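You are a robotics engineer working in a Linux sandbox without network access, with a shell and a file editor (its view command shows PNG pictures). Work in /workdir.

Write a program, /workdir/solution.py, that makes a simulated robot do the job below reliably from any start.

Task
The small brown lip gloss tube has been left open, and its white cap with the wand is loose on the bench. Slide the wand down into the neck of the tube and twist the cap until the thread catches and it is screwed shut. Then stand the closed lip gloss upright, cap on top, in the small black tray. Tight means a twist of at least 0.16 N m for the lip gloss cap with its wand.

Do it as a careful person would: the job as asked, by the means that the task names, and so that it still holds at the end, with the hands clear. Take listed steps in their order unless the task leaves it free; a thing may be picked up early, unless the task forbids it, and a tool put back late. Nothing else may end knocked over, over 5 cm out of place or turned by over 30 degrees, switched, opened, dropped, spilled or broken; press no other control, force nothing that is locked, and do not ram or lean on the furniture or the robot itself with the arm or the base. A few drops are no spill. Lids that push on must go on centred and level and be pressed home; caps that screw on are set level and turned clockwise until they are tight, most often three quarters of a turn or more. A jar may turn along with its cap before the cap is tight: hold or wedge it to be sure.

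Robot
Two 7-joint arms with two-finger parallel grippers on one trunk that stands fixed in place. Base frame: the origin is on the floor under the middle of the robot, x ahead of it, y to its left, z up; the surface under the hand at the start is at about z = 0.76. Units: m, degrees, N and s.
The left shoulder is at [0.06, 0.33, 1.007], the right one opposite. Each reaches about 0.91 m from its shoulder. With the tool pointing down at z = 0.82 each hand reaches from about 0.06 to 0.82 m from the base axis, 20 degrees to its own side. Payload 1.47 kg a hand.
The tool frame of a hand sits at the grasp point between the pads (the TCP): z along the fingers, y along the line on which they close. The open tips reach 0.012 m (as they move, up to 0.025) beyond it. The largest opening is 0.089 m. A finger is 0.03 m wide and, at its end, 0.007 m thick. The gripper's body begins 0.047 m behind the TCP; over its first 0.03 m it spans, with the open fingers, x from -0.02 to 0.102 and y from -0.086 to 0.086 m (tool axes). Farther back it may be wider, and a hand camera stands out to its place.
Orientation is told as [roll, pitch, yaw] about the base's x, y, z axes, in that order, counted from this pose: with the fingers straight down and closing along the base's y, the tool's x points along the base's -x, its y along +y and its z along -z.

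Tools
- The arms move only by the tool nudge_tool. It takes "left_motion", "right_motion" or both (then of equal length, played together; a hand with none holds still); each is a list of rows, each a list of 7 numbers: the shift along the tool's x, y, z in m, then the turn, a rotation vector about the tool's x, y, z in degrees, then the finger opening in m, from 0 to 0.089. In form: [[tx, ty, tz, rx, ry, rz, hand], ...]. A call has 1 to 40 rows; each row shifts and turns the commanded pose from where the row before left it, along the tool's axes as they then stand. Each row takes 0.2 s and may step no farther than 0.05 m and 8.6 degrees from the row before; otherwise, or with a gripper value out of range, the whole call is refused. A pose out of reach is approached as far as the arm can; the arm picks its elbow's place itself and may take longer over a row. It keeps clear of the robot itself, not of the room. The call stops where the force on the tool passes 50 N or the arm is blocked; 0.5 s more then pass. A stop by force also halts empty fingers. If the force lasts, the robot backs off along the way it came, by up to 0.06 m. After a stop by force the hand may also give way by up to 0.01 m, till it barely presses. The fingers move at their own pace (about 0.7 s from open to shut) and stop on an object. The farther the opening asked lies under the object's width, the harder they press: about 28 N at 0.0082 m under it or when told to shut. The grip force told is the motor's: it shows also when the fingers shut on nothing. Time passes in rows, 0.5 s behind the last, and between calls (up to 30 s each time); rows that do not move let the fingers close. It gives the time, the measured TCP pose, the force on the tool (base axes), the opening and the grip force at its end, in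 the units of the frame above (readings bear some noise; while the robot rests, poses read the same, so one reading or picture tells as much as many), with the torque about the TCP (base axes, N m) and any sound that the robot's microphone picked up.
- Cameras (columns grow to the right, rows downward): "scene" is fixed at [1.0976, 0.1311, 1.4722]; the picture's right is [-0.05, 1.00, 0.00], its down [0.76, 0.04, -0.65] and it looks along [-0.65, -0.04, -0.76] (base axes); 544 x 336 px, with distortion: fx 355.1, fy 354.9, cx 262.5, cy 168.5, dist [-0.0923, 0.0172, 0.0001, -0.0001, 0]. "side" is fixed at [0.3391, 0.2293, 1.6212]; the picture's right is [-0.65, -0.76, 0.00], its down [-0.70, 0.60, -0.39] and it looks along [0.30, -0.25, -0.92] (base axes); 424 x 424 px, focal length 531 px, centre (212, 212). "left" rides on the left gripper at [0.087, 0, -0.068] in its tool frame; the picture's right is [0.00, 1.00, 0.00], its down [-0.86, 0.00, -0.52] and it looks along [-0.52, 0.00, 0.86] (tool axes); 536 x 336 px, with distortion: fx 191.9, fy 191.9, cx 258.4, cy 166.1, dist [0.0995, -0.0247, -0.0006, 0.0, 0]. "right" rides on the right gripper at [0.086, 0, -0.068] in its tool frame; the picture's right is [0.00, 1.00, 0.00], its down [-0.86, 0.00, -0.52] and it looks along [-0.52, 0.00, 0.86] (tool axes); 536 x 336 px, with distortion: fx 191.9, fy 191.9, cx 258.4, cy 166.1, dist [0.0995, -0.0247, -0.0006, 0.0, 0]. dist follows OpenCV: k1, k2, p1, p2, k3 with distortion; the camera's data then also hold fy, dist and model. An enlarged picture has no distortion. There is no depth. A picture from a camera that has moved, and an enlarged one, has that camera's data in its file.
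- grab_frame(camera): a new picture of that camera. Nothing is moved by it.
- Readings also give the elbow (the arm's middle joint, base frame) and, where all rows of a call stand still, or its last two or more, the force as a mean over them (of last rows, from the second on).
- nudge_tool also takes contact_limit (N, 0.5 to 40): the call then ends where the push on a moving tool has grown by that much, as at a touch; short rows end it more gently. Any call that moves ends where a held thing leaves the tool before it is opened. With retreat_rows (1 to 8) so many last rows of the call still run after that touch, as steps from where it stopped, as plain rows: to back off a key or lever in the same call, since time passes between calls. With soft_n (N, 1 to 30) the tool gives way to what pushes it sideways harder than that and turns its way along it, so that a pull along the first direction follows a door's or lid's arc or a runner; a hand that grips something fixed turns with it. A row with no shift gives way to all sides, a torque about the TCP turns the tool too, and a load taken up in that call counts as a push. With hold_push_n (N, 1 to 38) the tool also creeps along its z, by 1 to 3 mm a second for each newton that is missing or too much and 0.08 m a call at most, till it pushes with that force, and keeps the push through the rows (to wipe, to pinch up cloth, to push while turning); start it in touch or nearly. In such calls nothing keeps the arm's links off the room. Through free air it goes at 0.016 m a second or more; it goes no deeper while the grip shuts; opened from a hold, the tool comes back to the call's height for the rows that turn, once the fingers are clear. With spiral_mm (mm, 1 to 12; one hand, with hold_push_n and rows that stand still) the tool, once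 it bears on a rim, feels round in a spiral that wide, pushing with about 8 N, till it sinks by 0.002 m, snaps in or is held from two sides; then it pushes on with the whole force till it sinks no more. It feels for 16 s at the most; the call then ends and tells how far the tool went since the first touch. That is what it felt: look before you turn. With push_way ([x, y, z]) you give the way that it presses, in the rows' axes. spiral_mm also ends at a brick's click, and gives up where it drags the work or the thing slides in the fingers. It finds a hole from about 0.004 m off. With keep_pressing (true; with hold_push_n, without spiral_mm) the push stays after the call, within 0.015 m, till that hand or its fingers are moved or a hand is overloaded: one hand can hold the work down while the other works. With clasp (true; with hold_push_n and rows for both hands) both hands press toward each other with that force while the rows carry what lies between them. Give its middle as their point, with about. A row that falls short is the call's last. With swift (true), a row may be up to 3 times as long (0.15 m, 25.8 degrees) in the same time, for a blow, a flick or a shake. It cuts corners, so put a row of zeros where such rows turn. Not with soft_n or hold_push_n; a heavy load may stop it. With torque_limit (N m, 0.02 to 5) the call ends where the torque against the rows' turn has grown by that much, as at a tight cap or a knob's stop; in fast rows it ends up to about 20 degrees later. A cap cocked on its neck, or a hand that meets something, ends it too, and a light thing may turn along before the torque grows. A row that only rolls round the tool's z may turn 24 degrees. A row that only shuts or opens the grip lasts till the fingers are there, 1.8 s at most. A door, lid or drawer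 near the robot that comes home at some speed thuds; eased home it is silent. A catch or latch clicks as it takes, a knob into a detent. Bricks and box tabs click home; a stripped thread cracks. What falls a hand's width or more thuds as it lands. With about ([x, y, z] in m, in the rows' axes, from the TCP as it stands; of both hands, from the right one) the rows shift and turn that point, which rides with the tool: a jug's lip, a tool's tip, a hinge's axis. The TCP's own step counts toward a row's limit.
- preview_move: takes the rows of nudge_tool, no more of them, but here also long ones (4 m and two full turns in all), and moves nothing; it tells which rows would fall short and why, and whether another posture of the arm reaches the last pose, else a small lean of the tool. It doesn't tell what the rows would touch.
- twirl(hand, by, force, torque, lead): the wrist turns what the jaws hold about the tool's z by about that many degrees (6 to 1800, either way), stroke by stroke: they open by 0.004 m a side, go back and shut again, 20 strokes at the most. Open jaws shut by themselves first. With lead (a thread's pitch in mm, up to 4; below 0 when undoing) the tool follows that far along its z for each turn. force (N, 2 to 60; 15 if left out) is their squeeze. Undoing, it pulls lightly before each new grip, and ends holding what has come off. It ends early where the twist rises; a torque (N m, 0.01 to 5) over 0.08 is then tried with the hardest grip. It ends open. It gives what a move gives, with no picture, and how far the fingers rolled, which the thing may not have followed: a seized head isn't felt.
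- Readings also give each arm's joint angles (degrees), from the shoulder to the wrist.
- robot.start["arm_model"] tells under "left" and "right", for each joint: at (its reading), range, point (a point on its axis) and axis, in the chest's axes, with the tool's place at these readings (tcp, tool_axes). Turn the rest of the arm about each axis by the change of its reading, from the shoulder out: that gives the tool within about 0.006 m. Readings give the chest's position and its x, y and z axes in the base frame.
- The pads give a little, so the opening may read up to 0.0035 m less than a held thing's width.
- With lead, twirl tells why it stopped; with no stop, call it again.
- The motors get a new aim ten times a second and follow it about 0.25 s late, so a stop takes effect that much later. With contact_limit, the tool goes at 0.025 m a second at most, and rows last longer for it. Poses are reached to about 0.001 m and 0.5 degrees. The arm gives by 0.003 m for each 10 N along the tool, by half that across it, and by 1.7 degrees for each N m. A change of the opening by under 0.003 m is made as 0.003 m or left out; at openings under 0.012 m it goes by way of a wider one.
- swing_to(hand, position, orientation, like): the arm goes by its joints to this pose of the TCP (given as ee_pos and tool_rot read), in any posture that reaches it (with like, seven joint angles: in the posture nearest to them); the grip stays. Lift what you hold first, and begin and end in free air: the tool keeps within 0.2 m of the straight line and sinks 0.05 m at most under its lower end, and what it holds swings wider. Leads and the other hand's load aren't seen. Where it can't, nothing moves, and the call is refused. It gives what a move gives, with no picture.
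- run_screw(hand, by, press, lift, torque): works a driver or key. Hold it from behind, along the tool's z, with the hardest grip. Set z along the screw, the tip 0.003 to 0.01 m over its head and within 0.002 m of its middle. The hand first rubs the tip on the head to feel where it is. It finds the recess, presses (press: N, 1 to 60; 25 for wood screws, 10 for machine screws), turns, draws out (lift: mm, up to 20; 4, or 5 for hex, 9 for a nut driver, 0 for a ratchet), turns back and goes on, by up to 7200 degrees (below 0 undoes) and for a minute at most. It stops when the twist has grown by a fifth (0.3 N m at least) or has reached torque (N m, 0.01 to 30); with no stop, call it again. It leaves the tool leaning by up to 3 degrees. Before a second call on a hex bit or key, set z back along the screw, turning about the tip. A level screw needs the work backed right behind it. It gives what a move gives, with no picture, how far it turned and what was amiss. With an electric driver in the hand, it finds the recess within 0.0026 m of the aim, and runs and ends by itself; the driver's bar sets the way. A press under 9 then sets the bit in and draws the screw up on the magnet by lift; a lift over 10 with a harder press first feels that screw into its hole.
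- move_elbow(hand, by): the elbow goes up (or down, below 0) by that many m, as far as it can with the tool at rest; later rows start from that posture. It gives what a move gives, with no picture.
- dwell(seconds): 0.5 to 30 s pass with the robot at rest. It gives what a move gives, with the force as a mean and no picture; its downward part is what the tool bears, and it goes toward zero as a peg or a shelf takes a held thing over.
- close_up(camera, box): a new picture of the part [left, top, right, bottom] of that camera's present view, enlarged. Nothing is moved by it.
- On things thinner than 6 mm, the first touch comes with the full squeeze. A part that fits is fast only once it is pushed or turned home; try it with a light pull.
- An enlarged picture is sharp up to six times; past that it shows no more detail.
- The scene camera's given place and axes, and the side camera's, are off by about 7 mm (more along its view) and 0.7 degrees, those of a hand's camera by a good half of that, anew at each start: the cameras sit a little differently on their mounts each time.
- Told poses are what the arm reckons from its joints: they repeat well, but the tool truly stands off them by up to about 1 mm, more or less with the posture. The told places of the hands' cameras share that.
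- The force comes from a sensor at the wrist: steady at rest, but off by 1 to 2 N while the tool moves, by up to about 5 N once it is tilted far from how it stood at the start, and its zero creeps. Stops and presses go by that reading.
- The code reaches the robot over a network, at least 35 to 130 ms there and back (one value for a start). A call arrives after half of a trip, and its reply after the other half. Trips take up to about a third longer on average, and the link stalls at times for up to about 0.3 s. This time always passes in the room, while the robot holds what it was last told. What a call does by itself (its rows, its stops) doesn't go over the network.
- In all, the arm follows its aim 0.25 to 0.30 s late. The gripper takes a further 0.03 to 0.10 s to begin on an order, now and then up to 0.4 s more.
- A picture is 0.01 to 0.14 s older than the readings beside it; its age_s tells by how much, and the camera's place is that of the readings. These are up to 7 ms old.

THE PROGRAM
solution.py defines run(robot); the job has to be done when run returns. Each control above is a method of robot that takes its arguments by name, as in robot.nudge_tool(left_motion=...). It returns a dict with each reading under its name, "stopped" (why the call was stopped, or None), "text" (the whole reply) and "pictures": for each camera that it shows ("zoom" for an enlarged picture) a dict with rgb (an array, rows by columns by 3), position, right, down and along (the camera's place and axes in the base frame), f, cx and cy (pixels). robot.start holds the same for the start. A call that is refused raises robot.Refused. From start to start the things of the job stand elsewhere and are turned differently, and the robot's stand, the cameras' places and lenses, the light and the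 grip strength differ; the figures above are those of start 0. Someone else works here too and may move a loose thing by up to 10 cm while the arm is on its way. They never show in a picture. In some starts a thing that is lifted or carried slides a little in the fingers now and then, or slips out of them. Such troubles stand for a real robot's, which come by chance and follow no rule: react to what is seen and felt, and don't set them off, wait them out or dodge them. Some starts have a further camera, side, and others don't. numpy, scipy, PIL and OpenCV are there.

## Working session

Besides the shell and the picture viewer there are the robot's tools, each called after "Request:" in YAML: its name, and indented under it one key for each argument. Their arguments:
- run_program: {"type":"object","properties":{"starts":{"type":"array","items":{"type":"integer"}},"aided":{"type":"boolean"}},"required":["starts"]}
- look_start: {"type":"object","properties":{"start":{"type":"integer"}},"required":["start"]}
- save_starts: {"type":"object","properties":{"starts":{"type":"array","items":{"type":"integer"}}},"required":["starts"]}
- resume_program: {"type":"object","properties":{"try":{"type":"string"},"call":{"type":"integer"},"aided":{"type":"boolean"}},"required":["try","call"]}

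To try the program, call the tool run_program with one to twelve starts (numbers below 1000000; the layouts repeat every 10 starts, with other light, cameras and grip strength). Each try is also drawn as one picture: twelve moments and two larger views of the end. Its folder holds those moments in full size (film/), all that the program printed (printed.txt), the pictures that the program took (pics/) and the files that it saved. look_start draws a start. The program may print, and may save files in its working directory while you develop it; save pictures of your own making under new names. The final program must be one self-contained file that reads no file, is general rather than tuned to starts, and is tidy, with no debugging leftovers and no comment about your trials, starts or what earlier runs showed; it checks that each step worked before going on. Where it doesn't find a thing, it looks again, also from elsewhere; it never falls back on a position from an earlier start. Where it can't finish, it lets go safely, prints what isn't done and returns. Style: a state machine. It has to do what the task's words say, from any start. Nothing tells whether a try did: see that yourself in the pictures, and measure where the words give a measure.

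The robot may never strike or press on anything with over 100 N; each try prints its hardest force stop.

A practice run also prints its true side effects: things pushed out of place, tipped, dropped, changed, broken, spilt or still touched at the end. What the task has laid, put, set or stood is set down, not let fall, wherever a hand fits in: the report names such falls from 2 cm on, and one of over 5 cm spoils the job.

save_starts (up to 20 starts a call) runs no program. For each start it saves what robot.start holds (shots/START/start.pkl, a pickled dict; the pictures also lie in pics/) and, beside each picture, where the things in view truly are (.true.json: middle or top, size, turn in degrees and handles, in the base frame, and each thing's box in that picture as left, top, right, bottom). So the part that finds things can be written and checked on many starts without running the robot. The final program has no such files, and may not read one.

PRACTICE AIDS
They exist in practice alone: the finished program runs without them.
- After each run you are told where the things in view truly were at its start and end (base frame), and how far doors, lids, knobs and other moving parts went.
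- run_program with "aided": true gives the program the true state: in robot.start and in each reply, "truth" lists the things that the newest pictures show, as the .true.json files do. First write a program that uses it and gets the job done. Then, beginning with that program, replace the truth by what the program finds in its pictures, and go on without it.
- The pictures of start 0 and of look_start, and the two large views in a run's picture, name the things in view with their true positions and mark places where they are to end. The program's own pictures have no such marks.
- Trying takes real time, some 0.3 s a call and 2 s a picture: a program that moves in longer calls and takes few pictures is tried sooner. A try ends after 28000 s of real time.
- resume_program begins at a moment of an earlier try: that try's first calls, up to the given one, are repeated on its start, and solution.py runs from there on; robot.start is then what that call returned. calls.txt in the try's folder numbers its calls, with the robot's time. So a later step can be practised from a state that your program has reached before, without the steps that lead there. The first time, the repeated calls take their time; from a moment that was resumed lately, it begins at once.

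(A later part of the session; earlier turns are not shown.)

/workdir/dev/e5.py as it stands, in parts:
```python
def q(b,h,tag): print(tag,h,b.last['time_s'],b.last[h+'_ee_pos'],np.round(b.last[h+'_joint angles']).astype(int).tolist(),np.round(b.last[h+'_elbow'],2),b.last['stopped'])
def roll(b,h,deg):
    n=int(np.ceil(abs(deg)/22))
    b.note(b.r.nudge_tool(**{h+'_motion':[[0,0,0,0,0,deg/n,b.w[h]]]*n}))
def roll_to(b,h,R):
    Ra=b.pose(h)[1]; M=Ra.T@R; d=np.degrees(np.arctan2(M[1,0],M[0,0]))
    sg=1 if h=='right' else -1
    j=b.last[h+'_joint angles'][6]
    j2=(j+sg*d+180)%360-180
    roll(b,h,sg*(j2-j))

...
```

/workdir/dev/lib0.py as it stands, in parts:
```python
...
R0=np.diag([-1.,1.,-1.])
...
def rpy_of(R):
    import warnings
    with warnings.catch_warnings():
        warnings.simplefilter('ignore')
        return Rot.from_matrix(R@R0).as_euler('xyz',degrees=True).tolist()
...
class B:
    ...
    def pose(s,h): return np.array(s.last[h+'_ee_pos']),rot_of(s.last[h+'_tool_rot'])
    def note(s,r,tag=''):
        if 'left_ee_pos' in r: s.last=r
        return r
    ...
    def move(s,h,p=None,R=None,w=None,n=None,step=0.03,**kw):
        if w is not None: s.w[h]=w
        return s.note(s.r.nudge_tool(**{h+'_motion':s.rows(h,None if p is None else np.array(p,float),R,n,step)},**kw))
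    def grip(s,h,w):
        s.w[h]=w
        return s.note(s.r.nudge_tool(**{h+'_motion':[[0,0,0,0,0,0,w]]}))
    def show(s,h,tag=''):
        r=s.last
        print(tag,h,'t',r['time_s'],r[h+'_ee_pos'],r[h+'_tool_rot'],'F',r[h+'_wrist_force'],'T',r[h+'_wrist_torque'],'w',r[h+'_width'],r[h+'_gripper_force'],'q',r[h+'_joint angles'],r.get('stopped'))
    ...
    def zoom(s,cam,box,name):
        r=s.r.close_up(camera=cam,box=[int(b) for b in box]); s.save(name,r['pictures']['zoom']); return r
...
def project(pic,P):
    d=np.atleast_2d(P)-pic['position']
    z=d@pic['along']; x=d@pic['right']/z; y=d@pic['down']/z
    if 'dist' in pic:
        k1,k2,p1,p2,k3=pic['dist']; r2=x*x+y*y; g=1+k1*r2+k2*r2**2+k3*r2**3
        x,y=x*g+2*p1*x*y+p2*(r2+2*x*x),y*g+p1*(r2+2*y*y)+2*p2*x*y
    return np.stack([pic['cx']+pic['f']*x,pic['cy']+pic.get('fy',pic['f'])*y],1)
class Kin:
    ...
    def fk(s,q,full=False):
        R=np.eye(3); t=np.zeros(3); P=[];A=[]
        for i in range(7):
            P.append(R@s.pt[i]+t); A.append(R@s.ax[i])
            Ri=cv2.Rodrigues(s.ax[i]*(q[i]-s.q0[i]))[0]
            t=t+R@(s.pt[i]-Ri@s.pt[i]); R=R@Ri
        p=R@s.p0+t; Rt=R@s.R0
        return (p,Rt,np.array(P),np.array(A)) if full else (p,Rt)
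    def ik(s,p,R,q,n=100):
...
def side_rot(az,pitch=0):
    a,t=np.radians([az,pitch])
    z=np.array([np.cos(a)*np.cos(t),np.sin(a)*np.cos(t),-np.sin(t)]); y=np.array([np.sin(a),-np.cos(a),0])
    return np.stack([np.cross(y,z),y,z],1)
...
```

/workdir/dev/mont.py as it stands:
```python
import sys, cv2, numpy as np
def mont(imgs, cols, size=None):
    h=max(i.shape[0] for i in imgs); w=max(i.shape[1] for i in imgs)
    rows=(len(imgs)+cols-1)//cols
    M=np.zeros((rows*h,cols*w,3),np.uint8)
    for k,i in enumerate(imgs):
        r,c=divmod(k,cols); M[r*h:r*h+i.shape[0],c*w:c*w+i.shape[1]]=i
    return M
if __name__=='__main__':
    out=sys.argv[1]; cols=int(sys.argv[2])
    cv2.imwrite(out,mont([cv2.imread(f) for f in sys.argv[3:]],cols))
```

Request:
run_program:
  starts: [11]

```text
start 11: the program ran to its end; ended at 57 s after 23 calls; force stops 0; side effects: none; picture: runs/007_start11/film.png
truly, at the start (base frame, m): lip gloss middle [0.54, 0.07, 0.767], turned -90.0 degrees; black make-up tray top [0.681, 0.108, 0.763], turned 149.0 degrees; lip gloss cap with its wand middle [0.559, -0.05, 0.767], turned -90.0 degrees; make-up tray middle [0.681, 0.108, 0.772], turned 149.0 degrees
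truly, at the end (base frame, m): lip gloss middle [0.54, 0.07, 0.767], turned -90.0 degrees; black make-up tray top [0.681, 0.108, 0.763], turned 149.0 degrees; lip gloss cap with its wand middle [0.559, -0.05, 0.767], turned -90.0 degrees; make-up tray middle [0.681, 0.108, 0.772], turned 149.0 degrees; eye pencil middle [0.869, -0.068, 0.835], turned -89.0 degrees
pick left 4.3 [0.5977, 0.1199, 0.8197] [151, -56, -112, 97, -56, 68, -126] [0.3  0.41 1.16] None
up left 6.2 [0.5207, 0.151, 0.95] [127, -41, -89, 110, -43, 75, -128] [0.22 0.45 1.23] None
   want [22, 5, 0, 113, 0, 61, -1] 0.0
std left 9.5 [0.5198, 0.1501, 0.9499] [22, 6, 0, 113, 0, 62, -1] [0.14 0.3  1.29] None
   want [10, 30, 2, 143, -38, -84, 3] 0.0
side left 13.1 [0.5195, 0.07, 0.98] [-59, 85, 80, 154, -15, -46, -78] [0.26 0.55 1.02] None
in left 15.0 [0.537, 0.015, 0.9805] [-45, 85, 81, 145, -12, -50, -78] [0.3  0.5  1.02] None
hi left 16.6 [0.5374, 0.0151, 1.0895] [-49, 69, 98, 144, 6, -46, -72] [0.28 0.5  1.12] None
lo left 17.7 [0.5369, 0.015, 1.0296] [-47, 78, 89, 146, -4, -49, -76] [0.3  0.5  1.07] None
out left 19.8 [0.5008, 0.0601, 1.0605] [-60, 73, 96, 156, 0, -47, -72] [0.24 0.55 1.1 ] None
   want [31, 14, -1, 78, 0, 88, 8] 0.0
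top left 24.4 [0.5309, 0.0594, 1.0999] [30, 14, 0, 78, 0, 88, 8] [0.17 0.27 1.28] None
top left 25.7 [0.5499, -0.0001, 1.0403] [33, 24, 2, 74, -1, 82, 12] [0.2  0.24 1.26] None
park left 28.1 [0.4986, 0.2506, 0.9996] [18, -6, -8, 118, 0, 68, -12] [0.08 0.33 1.3 ] None
pick right 31.0 [0.5981, -0.0006, 0.8194] [60, 48, -41, 83, 33, 61, -167] [ 0.21 -0.13  1.17] None
up right 34.1 [0.5199, -0.149, 0.9508] [78, 11, -60, 113, 11, 63, -167] [ 0.12 -0.26  1.29] None
   want [22, 6, 0, 113, 0, 61, -1] 0.0
std right 39.0 [0.5204, -0.1491, 0.9505] [26, 6, -4, 113, 1, 62, -1] [ 0.14 -0.3   1.29] None
   want [10, 30, 2, 143, -38, -84, 4] 0.0
side right 42.7 [0.5203, -0.0703, 0.9803] [-59, 85, 81, 154, -14, -46, -78] [ 0.26 -0.55  1.02] None
in right 43.8 [0.5367, -0.0146, 0.9797] [-45, 85, 81, 145, -12, -50, -78] [ 0.3  -0.5   1.03] None
hi right 45.2 [0.5368, -0.0155, 1.0908] [-50, 69, 98, 144, 6, -46, -73] [ 0.28 -0.5   1.12] None
lo right 46.7 [0.5363, -0.0138, 1.0289] [-46, 77, 88, 146, -4, -49, -75] [ 0.29 -0.5   1.07] None
out right 47.9 [0.5001, -0.0602, 1.0611] [-60, 73, 96, 156, 0, -47, -72] [ 0.24 -0.55  1.1 ] None
   want [31, 14, -1, 78, 0, 88, 8] 0.0
top right 52.5 [0.5297, -0.0599, 1.1] [29, 14, 1, 78, 0, 88, 8] [ 0.16 -0.27  1.28] None
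top right 54.6 [0.5503, -0.001, 1.0399] [32, 24, 3, 74, -1, 82, 12] [ 0.2  -0.24  1.25] None
park right 57.3 [0.5005, -0.2499, 1.0018] [17, -5, -7, 117, -1, 68, -11] [ 0.08 -0.33  1.3 ] None
```

```bash
cd /workdir; cat runs/007_start11/printed.txt
```

```text
pick left 4.3 [0.5977, 0.1199, 0.8197] [151, -56, -112, 97, -56, 68, -126] [0.3  0.41 1.16] None
up left 6.2 [0.5207, 0.151, 0.95] [127, -41, -89, 110, -43, 75, -128] [0.22 0.45 1.23] None
   want [22, 5, 0, 113, 0, 61, -1] 0.0
std left 9.5 [0.5198, 0.1501, 0.9499] [22, 6, 0, 113, 0, 62, -1] [0.14 0.3  1.29] None
   want [10, 30, 2, 143, -38, -84, 3] 0.0
side left 13.1 [0.5195, 0.07, 0.98] [-59, 85, 80, 154, -15, -46, -78] [0.26 0.55 1.02] None
in left 15.0 [0.537, 0.015, 0.9805] [-45, 85, 81, 145, -12, -50, -78] [0.3  0.5  1.02] None
hi left 16.6 [0.5374, 0.0151, 1.0895] [-49, 69, 98, 144, 6, -46, -72] [0.28 0.5  1.12] None
lo left 17.7 [0.5369, 0.015, 1.0296] [-47, 78, 89, 146, -4, -49, -76] [0.3  0.5  1.07] None
out left 19.8 [0.5008, 0.0601, 1.0605] [-60, 73, 96, 156, 0, -47, -72] [0.24 0.55 1.1 ] None
   want [31, 14, -1, 78, 0, 88, 8] 0.0
top left 24.4 [0.5309, 0.0594, 1.0999] [30, 14, 0, 78, 0, 88, 8] [0.17 0.27 1.28] None
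top left 25.7 [0.5499, -0.0001, 1.0403] [33, 24, 2, 74, -1, 82, 12] [0.2  0.24 1.26] None
park left 28.1 [0.4986, 0.2506, 0.9996] [18, -6, -8, 118, 0, 68, -12] [0.08 0.33 1.3 ] None
pick right 31.0 [0.5981, -0.0006, 0.8194] [60, 48, -41, 83, 33, 61, -167] [ 0.21 -0.13  1.17] None
up right 34.1 [0.5199, -0.149, 0.9508] [78, 11, -60, 113, 11, 63, -167] [ 0.12 -0.26  1.29] None
   want [22, 6, 0, 113, 0, 61, -1] 0.0
std right 39.0 [0.5204, -0.1491, 0.9505] [26, 6, -4, 113, 1, 62, -1] [ 0.14 -0.3   1.29] None
   want [10, 30, 2, 143, -38, -84, 4] 0.0
side right 42.7 [0.5203, -0.0703, 0.9803] [-59, 85, 81, 154, -14, -46, -78] [ 0.26 -0.55  1.02] None
in right 43.8 [0.5367, -0.0146, 0.9797] [-45, 85, 81, 145, -12, -50, -78] [ 0.3  -0.5   1.03] None
hi right 45.2 [0.5368, -0.0155, 1.0908] [-50, 69, 98, 144, 6, -46, -73] [ 0.28 -0.5   1.12] None
lo right 46.7 [0.5363, -0.0138, 1.0289] [-46, 77, 88, 146, -4, -49, -75] [ 0.29 -0.5   1.07] None
out right 47.9 [0.5001, -0.0602, 1.0611] [-60, 73, 96, 156, 0, -47, -72] [ 0.24 -0.55  1.1 ] None
   want [31, 14, -1, 78, 0, 88, 8] 0.0
top right 52.5 [0.5297, -0.0599, 1.1] [29, 14, 1, 78, 0, 88, 8] [ 0.16 -0.27  1.28] None
top right 54.6 [0.5503, -0.001, 1.0399] [32, 24, 3, 74, -1, 82, 12] [ 0.2  -0.24  1.25] None
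park right 57.3 [0.5005, -0.2499, 1.0018] [17, -5, -7, 117, -1, 68, -11] [ 0.08 -0.33  1.3 ] None
```

```bash
cd /workdir; cat >> dev/lib0.py <<'E'
SIDE=[-50,80,85,146,-8,-48,-77]; DOWN=[26,12,0,95,0,72,0]
TUBE='lip gloss'; CAP='lip gloss cap with its wand'
def q(b,h,tag): print(tag,h,b.last['time_s'],b.last[h+'_ee_pos'],np.round(b.last[h+'_joint angles']).astype(int).tolist(),np.round(b.last[h+'_elbow'],2),b.last['stopped'])
def sw(b,K,h,p,R,seed,tag=''):
    qq,e=K[h].ik(np.array(p),R,np.radians(seed))
    b.note(b.r.swing_to(hand=h,position=list(map(float,p)),orientation=rpy_of(R),like=np.degrees(qq).tolist()))
    q(b,h,tag)
def tr(b,cam='left'):
    r=b.r.grab_frame(camera=cam)
    for t in r['truth']:
        if t['name'] in(TUBE,CAP): print('    ',t['name'][-4:],t['centre'],t['yaw'],t['tilt'],t['foot_top_z'])
    return r
def look(b,name,P,cam='left'):
    r=tr(b,cam)
    c=project(r['pictures'][cam],P)[0]
    b.zoom(cam,[c[0]-100,c[1]-62,c[0]+100,c[1]+62],name)
def truth(b,cam,name):
    r=b.r.grab_frame(camera=cam)
    for t in r['truth']:
        if t['name']==name: return t
E
cat > dev/e6.py <<'E'
def pick(b,h,name,off):
    t=truth(b,'scene',name)
    for i in range(3):
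        a=np.radians(t['yaw']-90); up=np.array([np.cos(a),np.sin(a),0])
        R=np.stack([up,np.cross([0,0,-1],up),[0,0,-1]],1)
        p=np.array(t['centre'])+off*up
        b.move(h,[p[0],p[1],0.82],R,w=0.04)
        t2=truth(b,h,name)
        if np.linalg.norm(np.array(t2['centre'])-t['centre'])<0.002: break
        t=t2
    b.move(h,[p[0],p[1],0.7865],R)
    b.grip(h,0); b.show(h,'shut')
    b.move(h,[p[0],p[1],0.9],R)
def run(robot):
    b=B(robot)
    K={h:Kin(robot.start,h) for h in('left','right')}
    pick(b,'right',CAP,0.027)
    sw(b,K,'right',[0.5,-0.2,1.0],side_rot(22,90),DOWN)
    pick(b,'left',TUBE,-0.008)
    sw(b,K,'left',[0.5,0.2,1.0],side_rot(-22,90),DOWN)
    A=np.array([0.55,0,0.98])
    for h,sg,dz in(('left',-1,0),('right',1,0.11)):
        R=side_rot(50*sg); p=A+[0,0,dz]-(0.0195+(0.06 if h=='right' else 0))*R[:,2]
        sw(b,K,h,p,R,SIDE)
    p=A+[0,0,0.11]-0.0195*R[:,2]
    b.move(h,p,R); look(b,'al',A+[0,0,0.045]); look(b,'ar',A+[0,0,0.045],'right')
    b.move(h,p-[0,0,0.07],R,step=0.003,contact_limit=2); b.show(h,'ins'); b.show('left'); look(b,'ins',A+[0,0,0.045])
    b.grip(h,0.035); b.show(h,'open'); look(b,'rel',A+[0,0,0.045])
    p,R=b.pose(h)
    b.move(h,p-0.07*R[:,2]+[0,0,0.03],R)
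    Rt=side_rot(22,90)
    sw(b,K,h,[0.53,-0.07,1.11],Rt,DOWN)
    b.move(h,A+[0,0,0.11],Rt)
    b.move(h,A+[0,0,0.07],Rt); b.show(h,'top')
    look(b,'topl',A+[0,0,0.05]); look(b,'topr',A+[0,0,0.05],'right')
    b.note(robot.dwell(seconds=0.5))
E
cat dev/lib0.py dev/e6.py > solution.py
```

```text
(no output)
```

Request:
run_program:
  starts: [0]
  aided: true

```text
start 0: the program crashed; ended at 21 s after 15 calls; force stops 0; side effects: lip gloss is still touched; lip gloss/cap is still touched; picture: runs/008_start0/film.png
truly, at the start (base frame, m): lip gloss middle [0.59, 0.12, 0.767], turned -90.0 degrees; black make-up tray top [0.779, 0.133, 0.763], turned -101.0 degrees; lip gloss cap with its wand middle [0.609, 0.0, 0.767], turned -90.0 degrees
truly, at the end (base frame, m): lip gloss middle [0.508, 0.197, 0.98], turned 68.0 degrees; black make-up tray top [0.779, 0.133, 0.763], turned -101.0 degrees; lip gloss cap with its wand middle [0.475, -0.21, 0.982], turned 112.0 degrees; make-up tray middle [0.779, 0.133, 0.772], turned -101.0 degrees
shut right t 4.8 [0.5818, -0.0007, 0.7853] [0.0, 0.0, 0.0] F [-0.1, 0.3, 0.4] T [-0.04, -0.03, 0.01] w 0.0136 27.9 q [28.2, 40.6, 5.0, 90.0, -4.3, 49.6, -145.2] None
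 right 9.9 [0.5001, -0.2008, 0.9999] [25, -3, -8, 115, 0, 68, -5] [ 0.1  -0.32  1.3 ] None
shut left t 15.5 [0.5981, 0.1206, 0.7864] [0.1, 0.1, 0.0] F [-0.2, -0.4, -0.1] T [0.06, -0.01, 0.0] w 0.0136 28.4 q [48.8, 38.5, -32.1, 100.7, 26.2, 48.5, -175.4] None
 left 20.9 [0.5, 0.1999, 1.0001] [28, -3, -11, 115, -1, 68, -5] [0.1  0.32 1.3 ] None
Traceback (most recent call last):
  File "solution.py", line 139, in run
    sw(b,K,h,p,R,SIDE)
    ~~^^^^^^^^^^^^^^^^
  File "solution.py", line 101, in sw
    b.note(b.r.swing_to(hand=h,position=list(map(float,p)),orientation=rpy_of(R),like=np.degrees(qq).tolist()))
           ~~~~~~~~~~~~^^^^^^^^^^^^^^^^^^^^^^^^^^^^^^^^^^^^^^^^^^^^^^^^^^^^^^^^^^^^^^^^^^^^^^^^^^^^^^^^^^^^^^^
Refused: it found no way there; nothing moved
```

```bash
cd /workdir/runs/008_start0; cut -c1-200 printed.txt; tail -1 calls.txt; python3 ../../dev/mont.py ../../dev/m.png 3 al.png ar.png ins.png rel.png topl.png topr.png
```

```text
shut right t 4.8 [0.5818, -0.0007, 0.7853] [0.0, 0.0, 0.0] F [-0.1, 0.3, 0.4] T [-0.04, -0.03, 0.01] w 0.0136 27.9 q [28.2, 40.6, 5.0, 90.0, -4.3, 49.6, -145.2] None
 right 9.9 [0.5001, -0.2008, 0.9999] [25, -3, -8, 115, 0, 68, -5] [ 0.1  -0.32  1.3 ] None
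shut left t 15.5 [0.5981, 0.1206, 0.7864] [0.1, 0.1, 0.0] F [-0.2, -0.4, -0.1] T [0.06, -0.01, 0.0] w 0.0136 28.4 q [48.8, 38.5, -32.1, 100.7, 26.2, 48.5, -175.4] None
 left 20.9 [0.5, 0.1999, 1.0001] [28, -3, -11, 115, -1, 68, -5] [0.1  0.32 1.3 ] None
Traceback (most recent call last):
  File "solution.py", line 139, in run
    sw(b,K,h,p,R,SIDE)
    ~~^^^^^^^^^^^^^^^^
  File "solution.py", line 101, in sw
    b.note(b.r.swing_to(hand=h,position=list(map(float,p)),orientation=rpy_of(R),like=np.degrees(qq).tolist()))
           ~~~~~~~~~~~~^^^^^^^^^^^^^^^^^^^^^^^^^^^^^^^^^^^^^^^^^^^^^^^^^^^^^^^^^^^^^^^^^^^^^^^^^^^^^^^^^^^^^^^
Refused: it found no way there; nothing moved
14 20.9 s swing_to[ WARN:0@0.026] global loadsave.cpp:275 findDecoder imread_('al.png'): can't open/read file: check file path/integrity
[ WARN:0@0.026] global loadsave.cpp:275 findDecoder imread_('ar.png'): can't open/read file: check file path/integrity
[ WARN:0@0.026] global loadsave.cpp:275 findDecoder imread_('ins.png'): can't open/read file: check file path/integrity
[ WARN:0@0.026] global loadsave.cpp:275 findDecoder imread_('rel.png'): can't open/read file: check file path/integrity
[ WARN:0@0.026] global loadsave.cpp:275 findDecoder imread_('topl.png'): can't open/read file: check file path/integrity
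[ WARN:0@0.026] global loadsave.cpp:275 findDecoder imread_('topr.png'): can't open/read file: check file path/integrity
Traceback (most recent call last):
  File "/workdir/runs/008_start0/../../dev/mont.py", line 11, in <module>
    cv2.imwrite(out,mont([cv2.imread(f) for f in sys.argv[3:]],cols))
                    ~~~~^^^^^^^^^^^^^^^^^^^^^^^^^^^^^^^^^^^^^^^^^^^^
  File "/workdir/runs/008_start0/../../dev/mont.py", line 3, in mont
    h=max(i.shape[0] for i in imgs); w=max(i.shape[1] for i in imgs)
  File "/workdir/runs/008_start0/../../dev/mont.py", line 3, in <genexpr>
    h=max(i.shape[0] for i in imgs); w=max(i.shape[1] for i in imgs)
          ^^^^^^^
AttributeError: 'NoneType' object has no attribute 'shape'
```

View /workdir/dev/m.png

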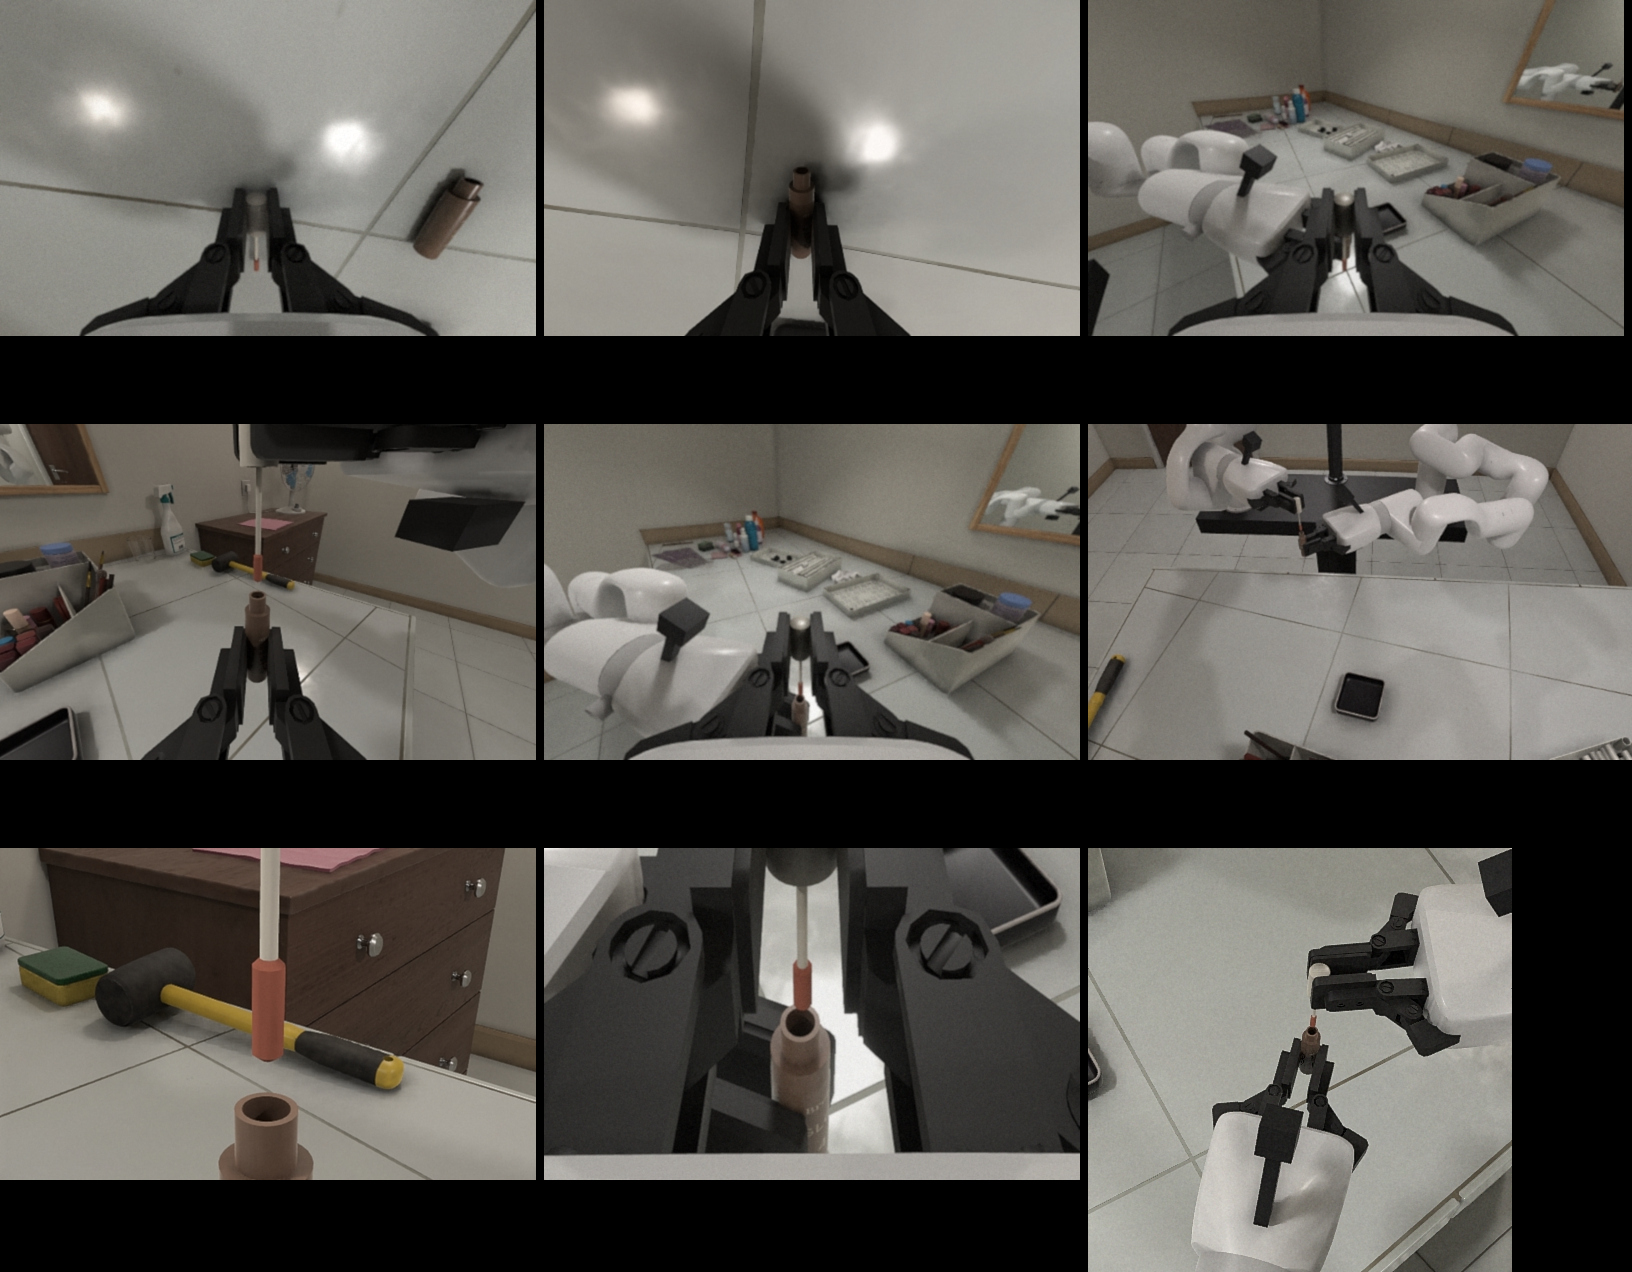

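```bash
cd /workdir; python3 - <<'E'
import pickle,sys,numpy as np
sys.path.insert(0,'dev')
from lib0 import *
np.set_printoptions(precision=3,suppress=True,linewidth=160)
s=pickle.load(open('shots/0/start.pkl','rb'))
k=Kin(s,'left')
def path(a,b):
    P=np.array([k.fk(np.radians(np.array(a)+(np.array(b)-a)*t))[0] for t in np.linspace(0,1,21)])
    d=P[-1]-P[0]; t=np.clip((P-P[0])@d/max(d@d,1e-9),0,1)
    dev=np.linalg.norm(P-P[0]-t[:,None]*d,axis=1)
    print('dev',dev.max().round(3),'sink',(min(P[0,2],P[-1,2])-P[:,2].min()).round(3),'mid',P[10],'ymin',P[:,1].min().round(3))
R=side_rot(-50,0)
path([22,6,0,113,0,62,-1],[-59,85,80,154,-15,-46,-78])
path([22,6,0,113,0,62,-1],[10,30,2,143,-38,-84,3])
q1,e=k.ik(np.array([0.55,0,0.98])-0.0195*R[:,2],R,np.radians(SIDE)); print(np.degrees(q1))
path([28,-3,-11,115,-1,68,-5],np.degrees(q1))
path([43.3,23.8,-27.1,91.1,11.7,68.0,-166.3],[-50.9,100.5,90.4,145.2,5.3,-39.6,-104.2])
path([43.3,23.8,-27.1,91.1,11.7,68.0,-166.3],[13,34,5,133,-39,-78,6])
path([-60,73,96,156,0,-47,-72],[30,14,0,78,0,88,8])
path([151,-56,-112,97,-56,68,-126],[22,6,0,113,0,62,-1])
E
```

```text
dev 0.294 sink 0.27 mid [0.442 0.069 0.677] ymin -0.005
dev 0.134 sink 0.044 mid [0.64  0.111 0.905] ymin 0.068
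[-45.3    84.965  81.18  145.069 -12.046 -50.349 -78.052]
dev 0.301 sink 0.289 mid [0.463 0.048 0.692] ymin -0.058
dev 0.421 sink 0.373 mid [0.409 0.026 0.578] ymin -0.09
dev 0.124 sink 0.052 mid [0.709 0.1   0.899] ymin 0.011
dev 0.293 sink 0.281 mid [ 0.518 -0.021  0.779] ymin -0.047
dev 0.226 sink 0.0 mid [0.557 0.191 1.164] ymin 0.115
```

```bash
cd /workdir; python3 - <<'E'
s=open('dev/e4.py').read()
s=s[s.index('def roll('):s.index('def run(')]
open('dev/lib0.py','a').write(s)
open('dev/e5.py','w').write('''
def run(robot):
    b=B(robot); K={h:Kin(robot.start,h) for h in('left','right')}
    b.move('right',[0.5,-0.25,1.0],R0)
    for h,sg in(('left',-1),('right',1)):
        sw(b,K,h,[0.55,-sg*0.15,0.98],R0,[22,10,0,110,0,70,-158],'std')
        b.move(h,[0.598,0.12 if h=='left' else 0,0.82],R0); q(b,h,'pick')
        b.move(h,[0.58,-sg*0.12,0.97],R0); q(b,h,'up')
        az=sg*22
        roll_to(b,h,side_rot(az,90)); q(b,h,'roll')
        for pitch,x in((60,0.62),(30,0.64),(0,0.64)):
            b.move(h,[x,-sg*(0.33-(x-0.06)*np.tan(np.radians(22))),1.02],side_rot(az,pitch)); q(b,h,'p%d'%pitch)
        b.move(h,[0.537,-sg*0.015,0.98],side_rot(sg*50,0)); q(b,h,'in')
        b.move(h,[0.537,-sg*0.015,1.09],side_rot(sg*50,0)); q(b,h,'hi')
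        b.move(h,[0.537,-sg*0.015,1.03],side_rot(sg*50,0)); q(b,h,'lo')
        b.move(h,[0.50,-sg*0.06,1.06],side_rot(sg*50,0)); q(b,h,'out')
        for pitch,x in((0,0.58),(30,0.58),(60,0.58),(90,0.55)):
            b.move(h,[x,-sg*(0.33-(x-0.06)*np.tan(np.radians(22))),1.08],side_rot(az,pitch)); q(b,h,'p%d'%pitch)
        b.move(h,[0.55,0,1.04],side_rot(az,90)); q(b,h,'top')
        b.move(h,[0.5,-sg*0.25,1.0],side_rot(az,90)); q(b,h,'park')
''')
E
cat dev/lib0.py dev/e5.py > solution.py
```

```text
(no output)
```

Request:
run_program:
  starts: [11]

```text
start 11: the program ran to its end; ended at 64 s after 35 calls; force stops 0; side effects: none; picture: runs/009_start11/film.png
truly, at the start (base frame, m): lip gloss middle [0.54, 0.07, 0.767], turned -90.0 degrees; black make-up tray top [0.681, 0.108, 0.763], turned 149.0 degrees; lip gloss cap with its wand middle [0.559, -0.05, 0.767], turned -90.0 degrees; make-up tray middle [0.681, 0.108, 0.772], turned 149.0 degrees
truly, at the end (base frame, m): lip gloss middle [0.54, 0.07, 0.767], turned -90.0 degrees; black make-up tray top [0.681, 0.108, 0.763], turned 149.0 degrees; lip gloss cap with its wand middle [0.559, -0.05, 0.767], turned -90.0 degrees; make-up tray middle [0.681, 0.108, 0.772], turned 149.0 degrees; eye pencil middle [0.869, -0.068, 0.835], turned -89.0 degrees
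0.9797] [0, 35, 23, 138, -31, -75, -6] [0.27 0.31 1.22] None
hi left 18.6 [0.5366, 0.0143, 1.09] [-6, 15, 26, 138, -34, -63, 10] [0.18 0.32 1.28] None
lo left 19.9 [0.5373, 0.0154, 1.03] [-3, 26, 25, 139, -32, -70, 0] [0.23 0.32 1.25] None
out left 21.4 [0.5001, 0.0597, 1.0601] [-9, 13, 23, 149, -38, -72, 7] [0.18 0.33 1.28] None
p0 left 23.1 [0.5806, 0.1198, 1.08] [-2, 12, 25, 146, 1, -66, -5] [0.17 0.31 1.28] None
p30 left 24.7 [0.5795, 0.1211, 1.0803] [12, -10, 4, 140, -28, -12, 25] [0.06 0.33 1.3 ] None
p60 left 26.4 [0.5807, 0.1189, 1.0801] [51, -6, -28, 116, -4, 39, 3] [0.09 0.34 1.3 ] None
p90 left 28.1 [0.5496, 0.1314, 1.0806] [52, 12, -34, 85, 7, 85, -5] [0.15 0.27 1.28] None
top left 29.9 [0.5501, 0.0004, 1.039] [54, 26, -28, 73, 12, 84, 5] [0.18 0.21 1.25] None
park left 32.4 [0.4997, 0.2497, 0.9982] [46, -7, -34, 118, -4, 67, -8] [0.09 0.34 1.3 ] None
std right 34.6 [0.5501, -0.1496, 0.9804] [21, 10, -1, 103, 0, 68, -160] [ 0.15 -0.3   1.29] None
pick right 37.0 [0.5976, 0.0006, 0.8202] [29, 40, 4, 84, -3, 56, -147] [ 0.26 -0.22  1.2 ] None
up right 39.2 [0.5798, -0.1218, 0.9701] [19, 17, 3, 94, -1, 68, -157] [ 0.19 -0.28  1.27] None
roll right 41.5 [0.5804, -0.1216, 0.9694] [35, 18, -16, 95, 5, 68, -3] [ 0.18 -0.26  1.27] None
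p60 right 43.1 [0.6194, -0.103, 1.0204] [37, 5, -15, 114, 3, 31, -3] [ 0.13 -0.29  1.29] None
p30 right 45.0 [0.6407, -0.0962, 1.0195] [5, 9, 20, 131, 12, -20, -13] [ 0.15 -0.3   1.29] None
p0 right 46.7 [0.6392, -0.0948, 1.0201] [5, 30, 21, 131, 1, -69, -10] [ 0.25 -0.3   1.24] None
in right 48.6 [0.538, -0.0158, 0.9795] [2, 35, 20, 137, -32, -76, -5] [ 0.27 -0.3   1.22] None
hi right 50.1 [0.5367, -0.0146, 1.0907] [-3, 14, 23, 138, -34, -63, 11] [ 0.18 -0.32  1.28] None
lo right 51.3 [0.537, -0.0149, 1.03] [0, 25, 22, 139, -32, -70, 1] [ 0.23 -0.31  1.25] None
out right 52.6 [0.4993, -0.0597, 1.0598] [-6, 13, 20, 149, -38, -72, 8] [ 0.18 -0.32  1.28] None
p0 right 54.3 [0.5808, -0.1206, 1.0796] [1, 11, 22, 146, 0, -66, -4] [ 0.17 -0.31  1.29] None
p30 right 56.0 [0.5801, -0.1196, 1.0807] [13, -10, 3, 140, -25, -11, 23] [ 0.06 -0.33  1.3 ] None
p60 right 57.7 [0.5799, -0.119, 1.0797] [47, -6, -24, 116, -4, 40, 3] [ 0.09 -0.33  1.3 ] None
p90 right 59.4 [0.5496, -0.1321, 1.0802] [44, 11, -25, 86, 5, 84, -3] [ 0.15 -0.28  1.29] None
top right 61.0 [0.5506, -0.0004, 1.0391] [50, 25, -23, 73, 10, 84, 6] [ 0.18 -0.21  1.25] None
park right 63.5 [0.4988, -0.2499, 0.999] [41, -6, -30, 118, -3, 68, -9] [ 0.09 -0.34  1.3 ] None
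```

```bash
cd /workdir; cat >> dev/lib0.py <<'E'
def plane(h,x,z): 
    sg=1 if h=='right' else -1
    return [x,-sg*(0.33-(x-0.06)*np.tan(np.radians(22))),z]
def to_side(b,h):
    sg=1 if h=='right' else -1
    b.move(h,plane(h,0.56,0.98))
    roll_to(b,h,side_rot(sg*22,90))
    b.move(h,plane(h,0.62,1.02),side_rot(sg*22,0)); q(b,h,'side')
def to_top(b,h):
    sg=1 if h=='right' else -1
    b.move(h,plane(h,0.60,1.06),side_rot(sg*22,0))
    b.move(h,plane(h,0.57,1.08),side_rot(sg*22,90)); q(b,h,'top')
E
python3 - <<'E'
s=open('dev/e6.py').read()
s=s[:s.index('def run(')]+'''
def run(robot):
    b=B(robot)
    K={h:Kin(robot.start,h) for h in('left','right')}
    for h,sg in(('left',-1),('right',1)):
        sw(b,K,h,[0.55,-sg*0.18,0.98],R0,[22,10,0,110,0,70,-158],'std')
    pick(b,'right',CAP,0.027)
    to_side(b,'right')
    pick(b,'left',TUBE,-0.008)
    to_side(b,'left')
    A=np.array([0.55,0,0.98])
    for h,sg,dz in(('left',-1,0),('right',1,0.11)):
        R=side_rot(50*sg); p=A+[0,0,dz]-(0.0195+(0.06 if h=='right' else 0))*R[:,2]
        b.move(h,p,R); q(b,h,'')
    p=A+[0,0,0.11]-0.0195*R[:,2]
    b.move(h,p,R); look(b,'al',A+[0,0,0.045]); look(b,'ar',A+[0,0,0.045],'right')
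    b.move(h,p-[0,0,0.07],R,step=0.003,contact_limit=2); b.show(h,'ins'); b.show('left'); look(b,'ins',A+[0,0,0.045])
    b.grip(h,0.035); b.show(h,'open'); look(b,'rel',A+[0,0,0.045])
    p,R=b.pose(h)
    b.move(h,p-0.07*R[:,2]+[0,0,0.03],R)
    Rt=side_rot(22,90)
    to_top(b,h)
    b.move(h,A+[0,0,0.11],Rt)
    b.move(h,A+[0,0,0.07],Rt); b.show(h,'top')
    look(b,'topl',A+[0,0,0.05]); look(b,'topr',A+[0,0,0.05],'right')
    b.note(robot.dwell(seconds=0.5))
'''
open('dev/e6.py','w').write(s)
E
cat dev/lib0.py dev/e6.py > solution.py; rm dev/m.png
```

```text
(no output)
```

Request:
run_program:
  starts: [0]
  aided: true

```text
start 0: the program crashed; ended at 37 s after 27 calls; force stops 0; side effects: lip gloss is still touched; lip gloss/cap is still touched; picture: runs/010_start0/film.png
truly, at the start (base frame, m): lip gloss middle [0.59, 0.12, 0.767], turned -90.0 degrees; black make-up tray top [0.779, 0.133, 0.763], turned -101.0 degrees; lip gloss cap with its wand middle [0.609, 0.0, 0.767], turned -90.0 degrees
truly, at the end (base frame, m): lip gloss middle [0.552, -0.001, 0.988], turned 39.0 degrees; black make-up tray top [0.779, 0.133, 0.763], turned -101.0 degrees; lip gloss cap with its wand middle [0.551, 0.0, 1.065], turned 142.0 degrees; make-up tray middle [0.779, 0.133, 0.772], turned -101.0 degrees; eye pencil middle [0.919, -0.018, 0.835], turned -89.0 degrees; slim lipstick cap middle [0.936, 0.057, 0.828], turned 170.0 degrees; lip crayon middle [0.944, -0.017, 0.827], turned -91.0 degrees; lipstick cap middle [0.937, 0.081, 0.816], turned 172.0 degrees; slim lipstick middle [0.936, 0.057, 0.8], turned 170.0 degrees; lipstick cap middle [0.938, 0.106, 0.806], turned 174.0 degrees; blusher brush middle [0.964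, -0.021, 0.833], turned -89.0 degrees
std left 1.9 [0.5501, 0.1795, 0.9799] [18, 8, -1, 106, 0, 67, -163] [0.15 0.3  1.29] None
std right 3.8 [0.5495, -0.179, 0.98] [20, 8, -3, 106, 0, 67, -163] [ 0.15 -0.3   1.29] None
shut right t 9.4 [0.5821, -0.0004, 0.7873] [0.0, -0.1, -0.1] F [-0.3, 0.6, 0.0] T [-0.08, -0.06, 0.02] w 0.0136 28.2 q [29.5, 40.4, 3.4, 90.0, -2.9, 49.6, -145.9] None
side right 19.0 [0.6204, -0.1046, 1.0192] [33, 27, -13, 136, 0, -72, 6] [ 0.22 -0.24  1.24] None
shut left t 23.3 [0.5981, 0.1202, 0.787] [-0.4, 0.1, 0.0] F [0.0, 0.3, -0.2] T [-0.04, 0.01, 0.0] w 0.0136 28.0 q [19.6, 33.4, 1.8, 101.9, -0.8, 44.6, -158.3] None
side left 31.8 [0.6194, 0.1038, 1.0206] [23, 27, -1, 136, 0, -72, 1] [0.22 0.26 1.25] None
 left 33.4 [0.5384, 0.0138, 0.9792] [21, 33, 0, 136, -29, -80, 6] [0.25 0.26 1.22] None
 right 35.1 [0.4988, -0.0611, 1.0897] [27, 7, -15, 148, -40, -71, 18] [ 0.14 -0.3   1.29] None
     loss [0.552, -0.001, 0.988] 39.0 0 [0.958, 1.019]
     wand [0.551, 0.0, 1.065] 142.0 0 [1.028, 1.102]
     loss [0.552, -0.001, 0.988] 39.0 0 [0.958, 1.019]
     wand [0.551, 0.0, 1.065] 142.0 0 [1.028, 1.102]
Traceback (most recent call last):
  File "solution.py", line 165, in run
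    b.move(h,p,R); look(b,'al',A+[0,0,0.045]); look(b,'ar',A+[0,0,0.045],'right')
                                               ~~~~^^^^^^^^^^^^^^^^^^^^^^^^^^^^^^
  File "solution.py", line 111, in look
    b.zoom(cam,[c[0]-100,c[1]-62,c[0]+100,c[1]+62],name)
    ~~~~~~^^^^^^^^^^^^^^^^^^^^^^^^^^^^^^^^^^^^^^^^^^^^^^
  File "solution.py", line 44, in zoom
    r=s.r.close_up(camera=cam,box=[int(b) for b in box]); s.save(name,r['pictures']['zoom']); return r
Refused: 337 is not a number from 0 to 336
```

```bash
cd /workdir/runs/010_start0; tail -1 calls.txt; python3 ../../dev/mont.py ../../dev/m.png 3 al.png ar.png ins.png rel.png topl.png topr.png
```

```text
26 37.3 s grab_frame[ WARN:0@0.019] global loadsave.cpp:275 findDecoder imread_('ar.png'): can't open/read file: check file path/integrity
[ WARN:0@0.019] global loadsave.cpp:275 findDecoder imread_('ins.png'): can't open/read file: check file path/integrity
[ WARN:0@0.019] global loadsave.cpp:275 findDecoder imread_('rel.png'): can't open/read file: check file path/integrity
[ WARN:0@0.019] global loadsave.cpp:275 findDecoder imread_('topl.png'): can't open/read file: check file path/integrity
[ WARN:0@0.019] global loadsave.cpp:275 findDecoder imread_('topr.png'): can't open/read file: check file path/integrity
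Traceback (most recent call last):
  File "/workdir/runs/010_start0/../../dev/mont.py", line 11, in <module>
    cv2.imwrite(out,mont([cv2.imread(f) for f in sys.argv[3:]],cols))
                    ~~~~^^^^^^^^^^^^^^^^^^^^^^^^^^^^^^^^^^^^^^^^^^^^
  File "/workdir/runs/010_start0/../../dev/mont.py", line 3, in mont
    h=max(i.shape[0] for i in imgs); w=max(i.shape[1] for i in imgs)
  File "/workdir/runs/010_start0/../../dev/mont.py", line 3, in <genexpr>
    h=max(i.shape[0] for i in imgs); w=max(i.shape[1] for i in imgs)
          ^^^^^^^
AttributeError: 'NoneType' object has no attribute 'shape'
```

View /workdir/dev/m.png

```text
The path /workdir/dev/m.png does not exist. Please provide a valid path.
```

```bash
cd /workdir; python3 - <<'E'
s=open('dev/lib0.py').read()
s=s.replace("r=s.r.close_up(camera=cam,box=[int(b) for b in box])","r=s.r.close_up(camera=cam,box=[int(np.clip(b,0,m)) for b,m in zip(box,(536,336,536,336))])")
open('dev/lib0.py','w').write(s)
open('dev/e7.py','w').write('''
def run(robot):
    b=B(robot); b.note(robot.dwell(seconds=0.5)); b.w={'left':0,'right':0}; h='right'
    A=np.array([0.5515,-0.0005,0.98])
    b.show(h)
    for row in ([0,0,0],[0,0,0],[0,0.0003,0],[0,0.0003,0],[0,0.0003,0],[0,-0.0003,0],[0,-0.0006,0],[0,0,0.0005],[0,0,0.0005],[0,0,0],[0,0.02,0],[0,-0.02,0],[0,0,0]):
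        p0,R=b.pose(h)
        b.note(robot.nudge_tool(right_motion=[row+[0,0,0,0]])); p1,R1=b.pose(h)
        b.note(robot.dwell(seconds=1.0)); p2=b.pose(h)[0]
        print(row,np.round(R.T@(p1-p0)*1000,2),np.round(R.T@(p2-p1)*1000,2),np.round(np.degrees(Rot.from_matrix(R.T@R1).as_rotvec()),2))
    p,R=b.pose(h)
    look(b,'al',A+[0,0,0.045]); look(b,'ar',A+[0,0,0.045],'right')
    b.move(h,p-[0,0,0.07],R,step=0.003,contact_limit=2); b.show(h,'ins'); b.show('left'); look(b,'ins',A+[0,0,0.045])
    b.grip(h,0.035); b.show(h,'open'); look(b,'rel',A+[0,0,0.045])
    p,R=b.pose(h)
    b.move(h,p-0.07*R[:,2]+[0,0,0.03],R)
    Rt=side_rot(22,90)
    to_top(b,h)
    b.move(h,A+[0,0,0.11],Rt)
    b.move(h,A+[0,0,0.07],Rt); b.show(h,'top')
    look(b,'topl',A+[0,0,0.05]); look(b,'topr',A+[0,0,0.05],'right')
    b.note(robot.dwell(seconds=0.5))
''')
E
cat dev/lib0.py dev/e7.py > solution.py
```

```text
(no output)
```

Request:
resume_program:
  try: "010_start0"
  call: 26
  aided: true

```text
start 0: the program ran to its end; ended at 84 s after 47 calls; force stops 0; side effects: lip gloss/cap on the floor; lip gloss is still touched; picture: runs/011_start0/film.png
truly, at the start (base frame, m): lip gloss middle [0.59, 0.12, 0.767], turned -90.0 degrees; black make-up tray top [0.779, 0.133, 0.763], turned -101.0 degrees; lip gloss cap with its wand middle [0.609, 0.0, 0.767], turned -90.0 degrees
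truly, at the end (base frame, m): lip gloss middle [0.552, -0.001, 0.988], turned 39.0 degrees; black make-up tray top [0.779, 0.133, 0.763], turned -101.0 degrees; make-up tray middle [0.779, 0.133, 0.772], turned -101.0 degrees; eye pencil middle [0.919, -0.018, 0.835], turned -89.0 degrees; slim lipstick cap middle [0.936, 0.057, 0.828], turned 170.0 degrees; lip crayon middle [0.944, -0.017, 0.827], turned -91.0 degrees; lipstick cap middle [0.937, 0.081, 0.816], turned 172.0 degrees; slim lipstick middle [0.936, 0.057, 0.8], turned 170.0 degrees; lipstick cap middle [0.938, 0.106, 0.806], turned 174.0 degrees; blusher brush middle [0.964, -0.021, 0.833], turned -89.0 degrees
5, 137.2, -35.0, -67.0, 18.6] None
[0, 0, 0] [0.1 0.  0. ] [-0.1  -0.08 -0.06] [ 0.1  0.  -0. ]
[0, 0, 0] [0.1 0.  0. ] [-0.1 -0.  -0. ] [-0.  0. -0.]
[0, 0.0003, 0] [0.1  0.08 0.06] [-0.1  -0.08 -0.06] [-0.1 -0.   0. ]
[0, 0.0003, 0] [-0.    0.08  0.06] [0.1 0.  0. ] [ 0.1 -0.   0. ]
[0, 0.0003, 0] [-0.1  -0.08 -0.06] [0.1  0.08 0.06] [ 0.1 -0.  -0. ]
[0, -0.0003, 0] [-0.1  -0.08 -0.06] [-0.    0.08  0.06] [ 0. -0.  0.]
[0, -0.0006, 0] [ 0.   -0.08 -0.06] [0. 0. 0.] [-0.1 -0.   0. ]
[0, 0, 0.0005] [0. 0. 0.] [0.1 0.  0. ] [-0.1 -0.  -0. ]
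[0, 0, 0.0005] [ 0.2  -0.95  0.51] [ 0.    0.14 -0.01] [ 0.  0. -0.]
[0, 0, 0] [ 0.    0.06 -0.08] [-0.   -0.06  0.08] [ 0.1  0.  -0. ]
[0, 0.02, 0] [-0.9  19.33  1.14] [ 0.2  -0.02 -0.28] [ 0.4 -0.  -0. ]
[0, -0.02, 0] [  0.   -19.77   0.42] [-0.1   0.22  0.05] [-0. -0.  0.]
[0, 0, 0] [0. 0. 0.] [0. 0. 0.] [-0.  0.  0.]
     loss [0.552, -0.001, 0.988] 39.0 0 [0.958, 1.019]
     wand [0.551, 0.002, 1.064] 143.0 0 [1.027, 1.101]
     loss [0.552, -0.001, 0.988] 39.0 0 [0.958, 1.019]
     wand [0.551, 0.002, 1.064] 143.0 0 [1.027, 1.101]
ins right t 71.9 [0.5379, -0.0136, 1.0817] [141.9, 90.0, 12.0] F [-0.3, 0.7, 1.3] T [-0.05, 0.02, -0.13] w 0.0136 28.3 q [28.8, 15.6, -10.9, 136.9, -34.7, -68.3, 17.8] stopped in row 5 (right hand): the force on the tool changed by as much as was asked; the commanded pose now lies on the row's line, as far along as the tool got
 left t 71.9 [0.5382, 0.0143, 0.9785] [-167.2, 90.0, -36.7] F [-0.9, 0.5, -2.9] T [-0.21, -0.2, 0.0] w 0.0136 27.9 q [21.0, 33.2, -0.1, 135.7, -29.1, -80.4, 5.4] stopped in row 5 (right hand): the force on the tool changed by as much as was asked; the commanded pose now lies on the row's line, as far along as the tool got
     loss [0.552, -0.001, 0.988] 39.0 0 [0.957, 1.018]
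     wand [0.551, 0.002, 1.055] 143.0 0 [1.018, 1.092]
open right t 73.0 [0.5379, -0.0136, 1.0815] [142.4, 90.0, 12.6] F [-0.5, 1.0, 0.0] T [0.0, -0.01, -0.16] w 0.0344 0.1 q [28.8, 15.6, -10.9, 136.9, -34.7, -68.3, 17.8] None
     loss [0.552, -0.001, 0.988] 39.0 0 [0.957, 1.018]
     wand [0.469, -0.101, 0.801] 26.0 129 [0.771, 0.831]
top right 79.4 [0.57, -0.124, 1.0801] [10, 15, 15, 80, -4, 86, 2] [ 0.18 -0.29  1.28] None
top right t 82.2 [0.5509, -0.0006, 1.0502] [0.1, 0.0, -157.9] F [0.1, 0.7, 0.2] T [-0.1, 0.0, 0.0] w 0.0344 0.1 q [20.9, 24.9, 18.3, 71.5, -7.7, 84.8, 16.2] None
     loss [0.552, -0.001, 0.988] 39.0 0 [0.957, 1.018]
     loss [0.552, -0.001, 0.988] 39.0 0 [0.957, 1.018]
```

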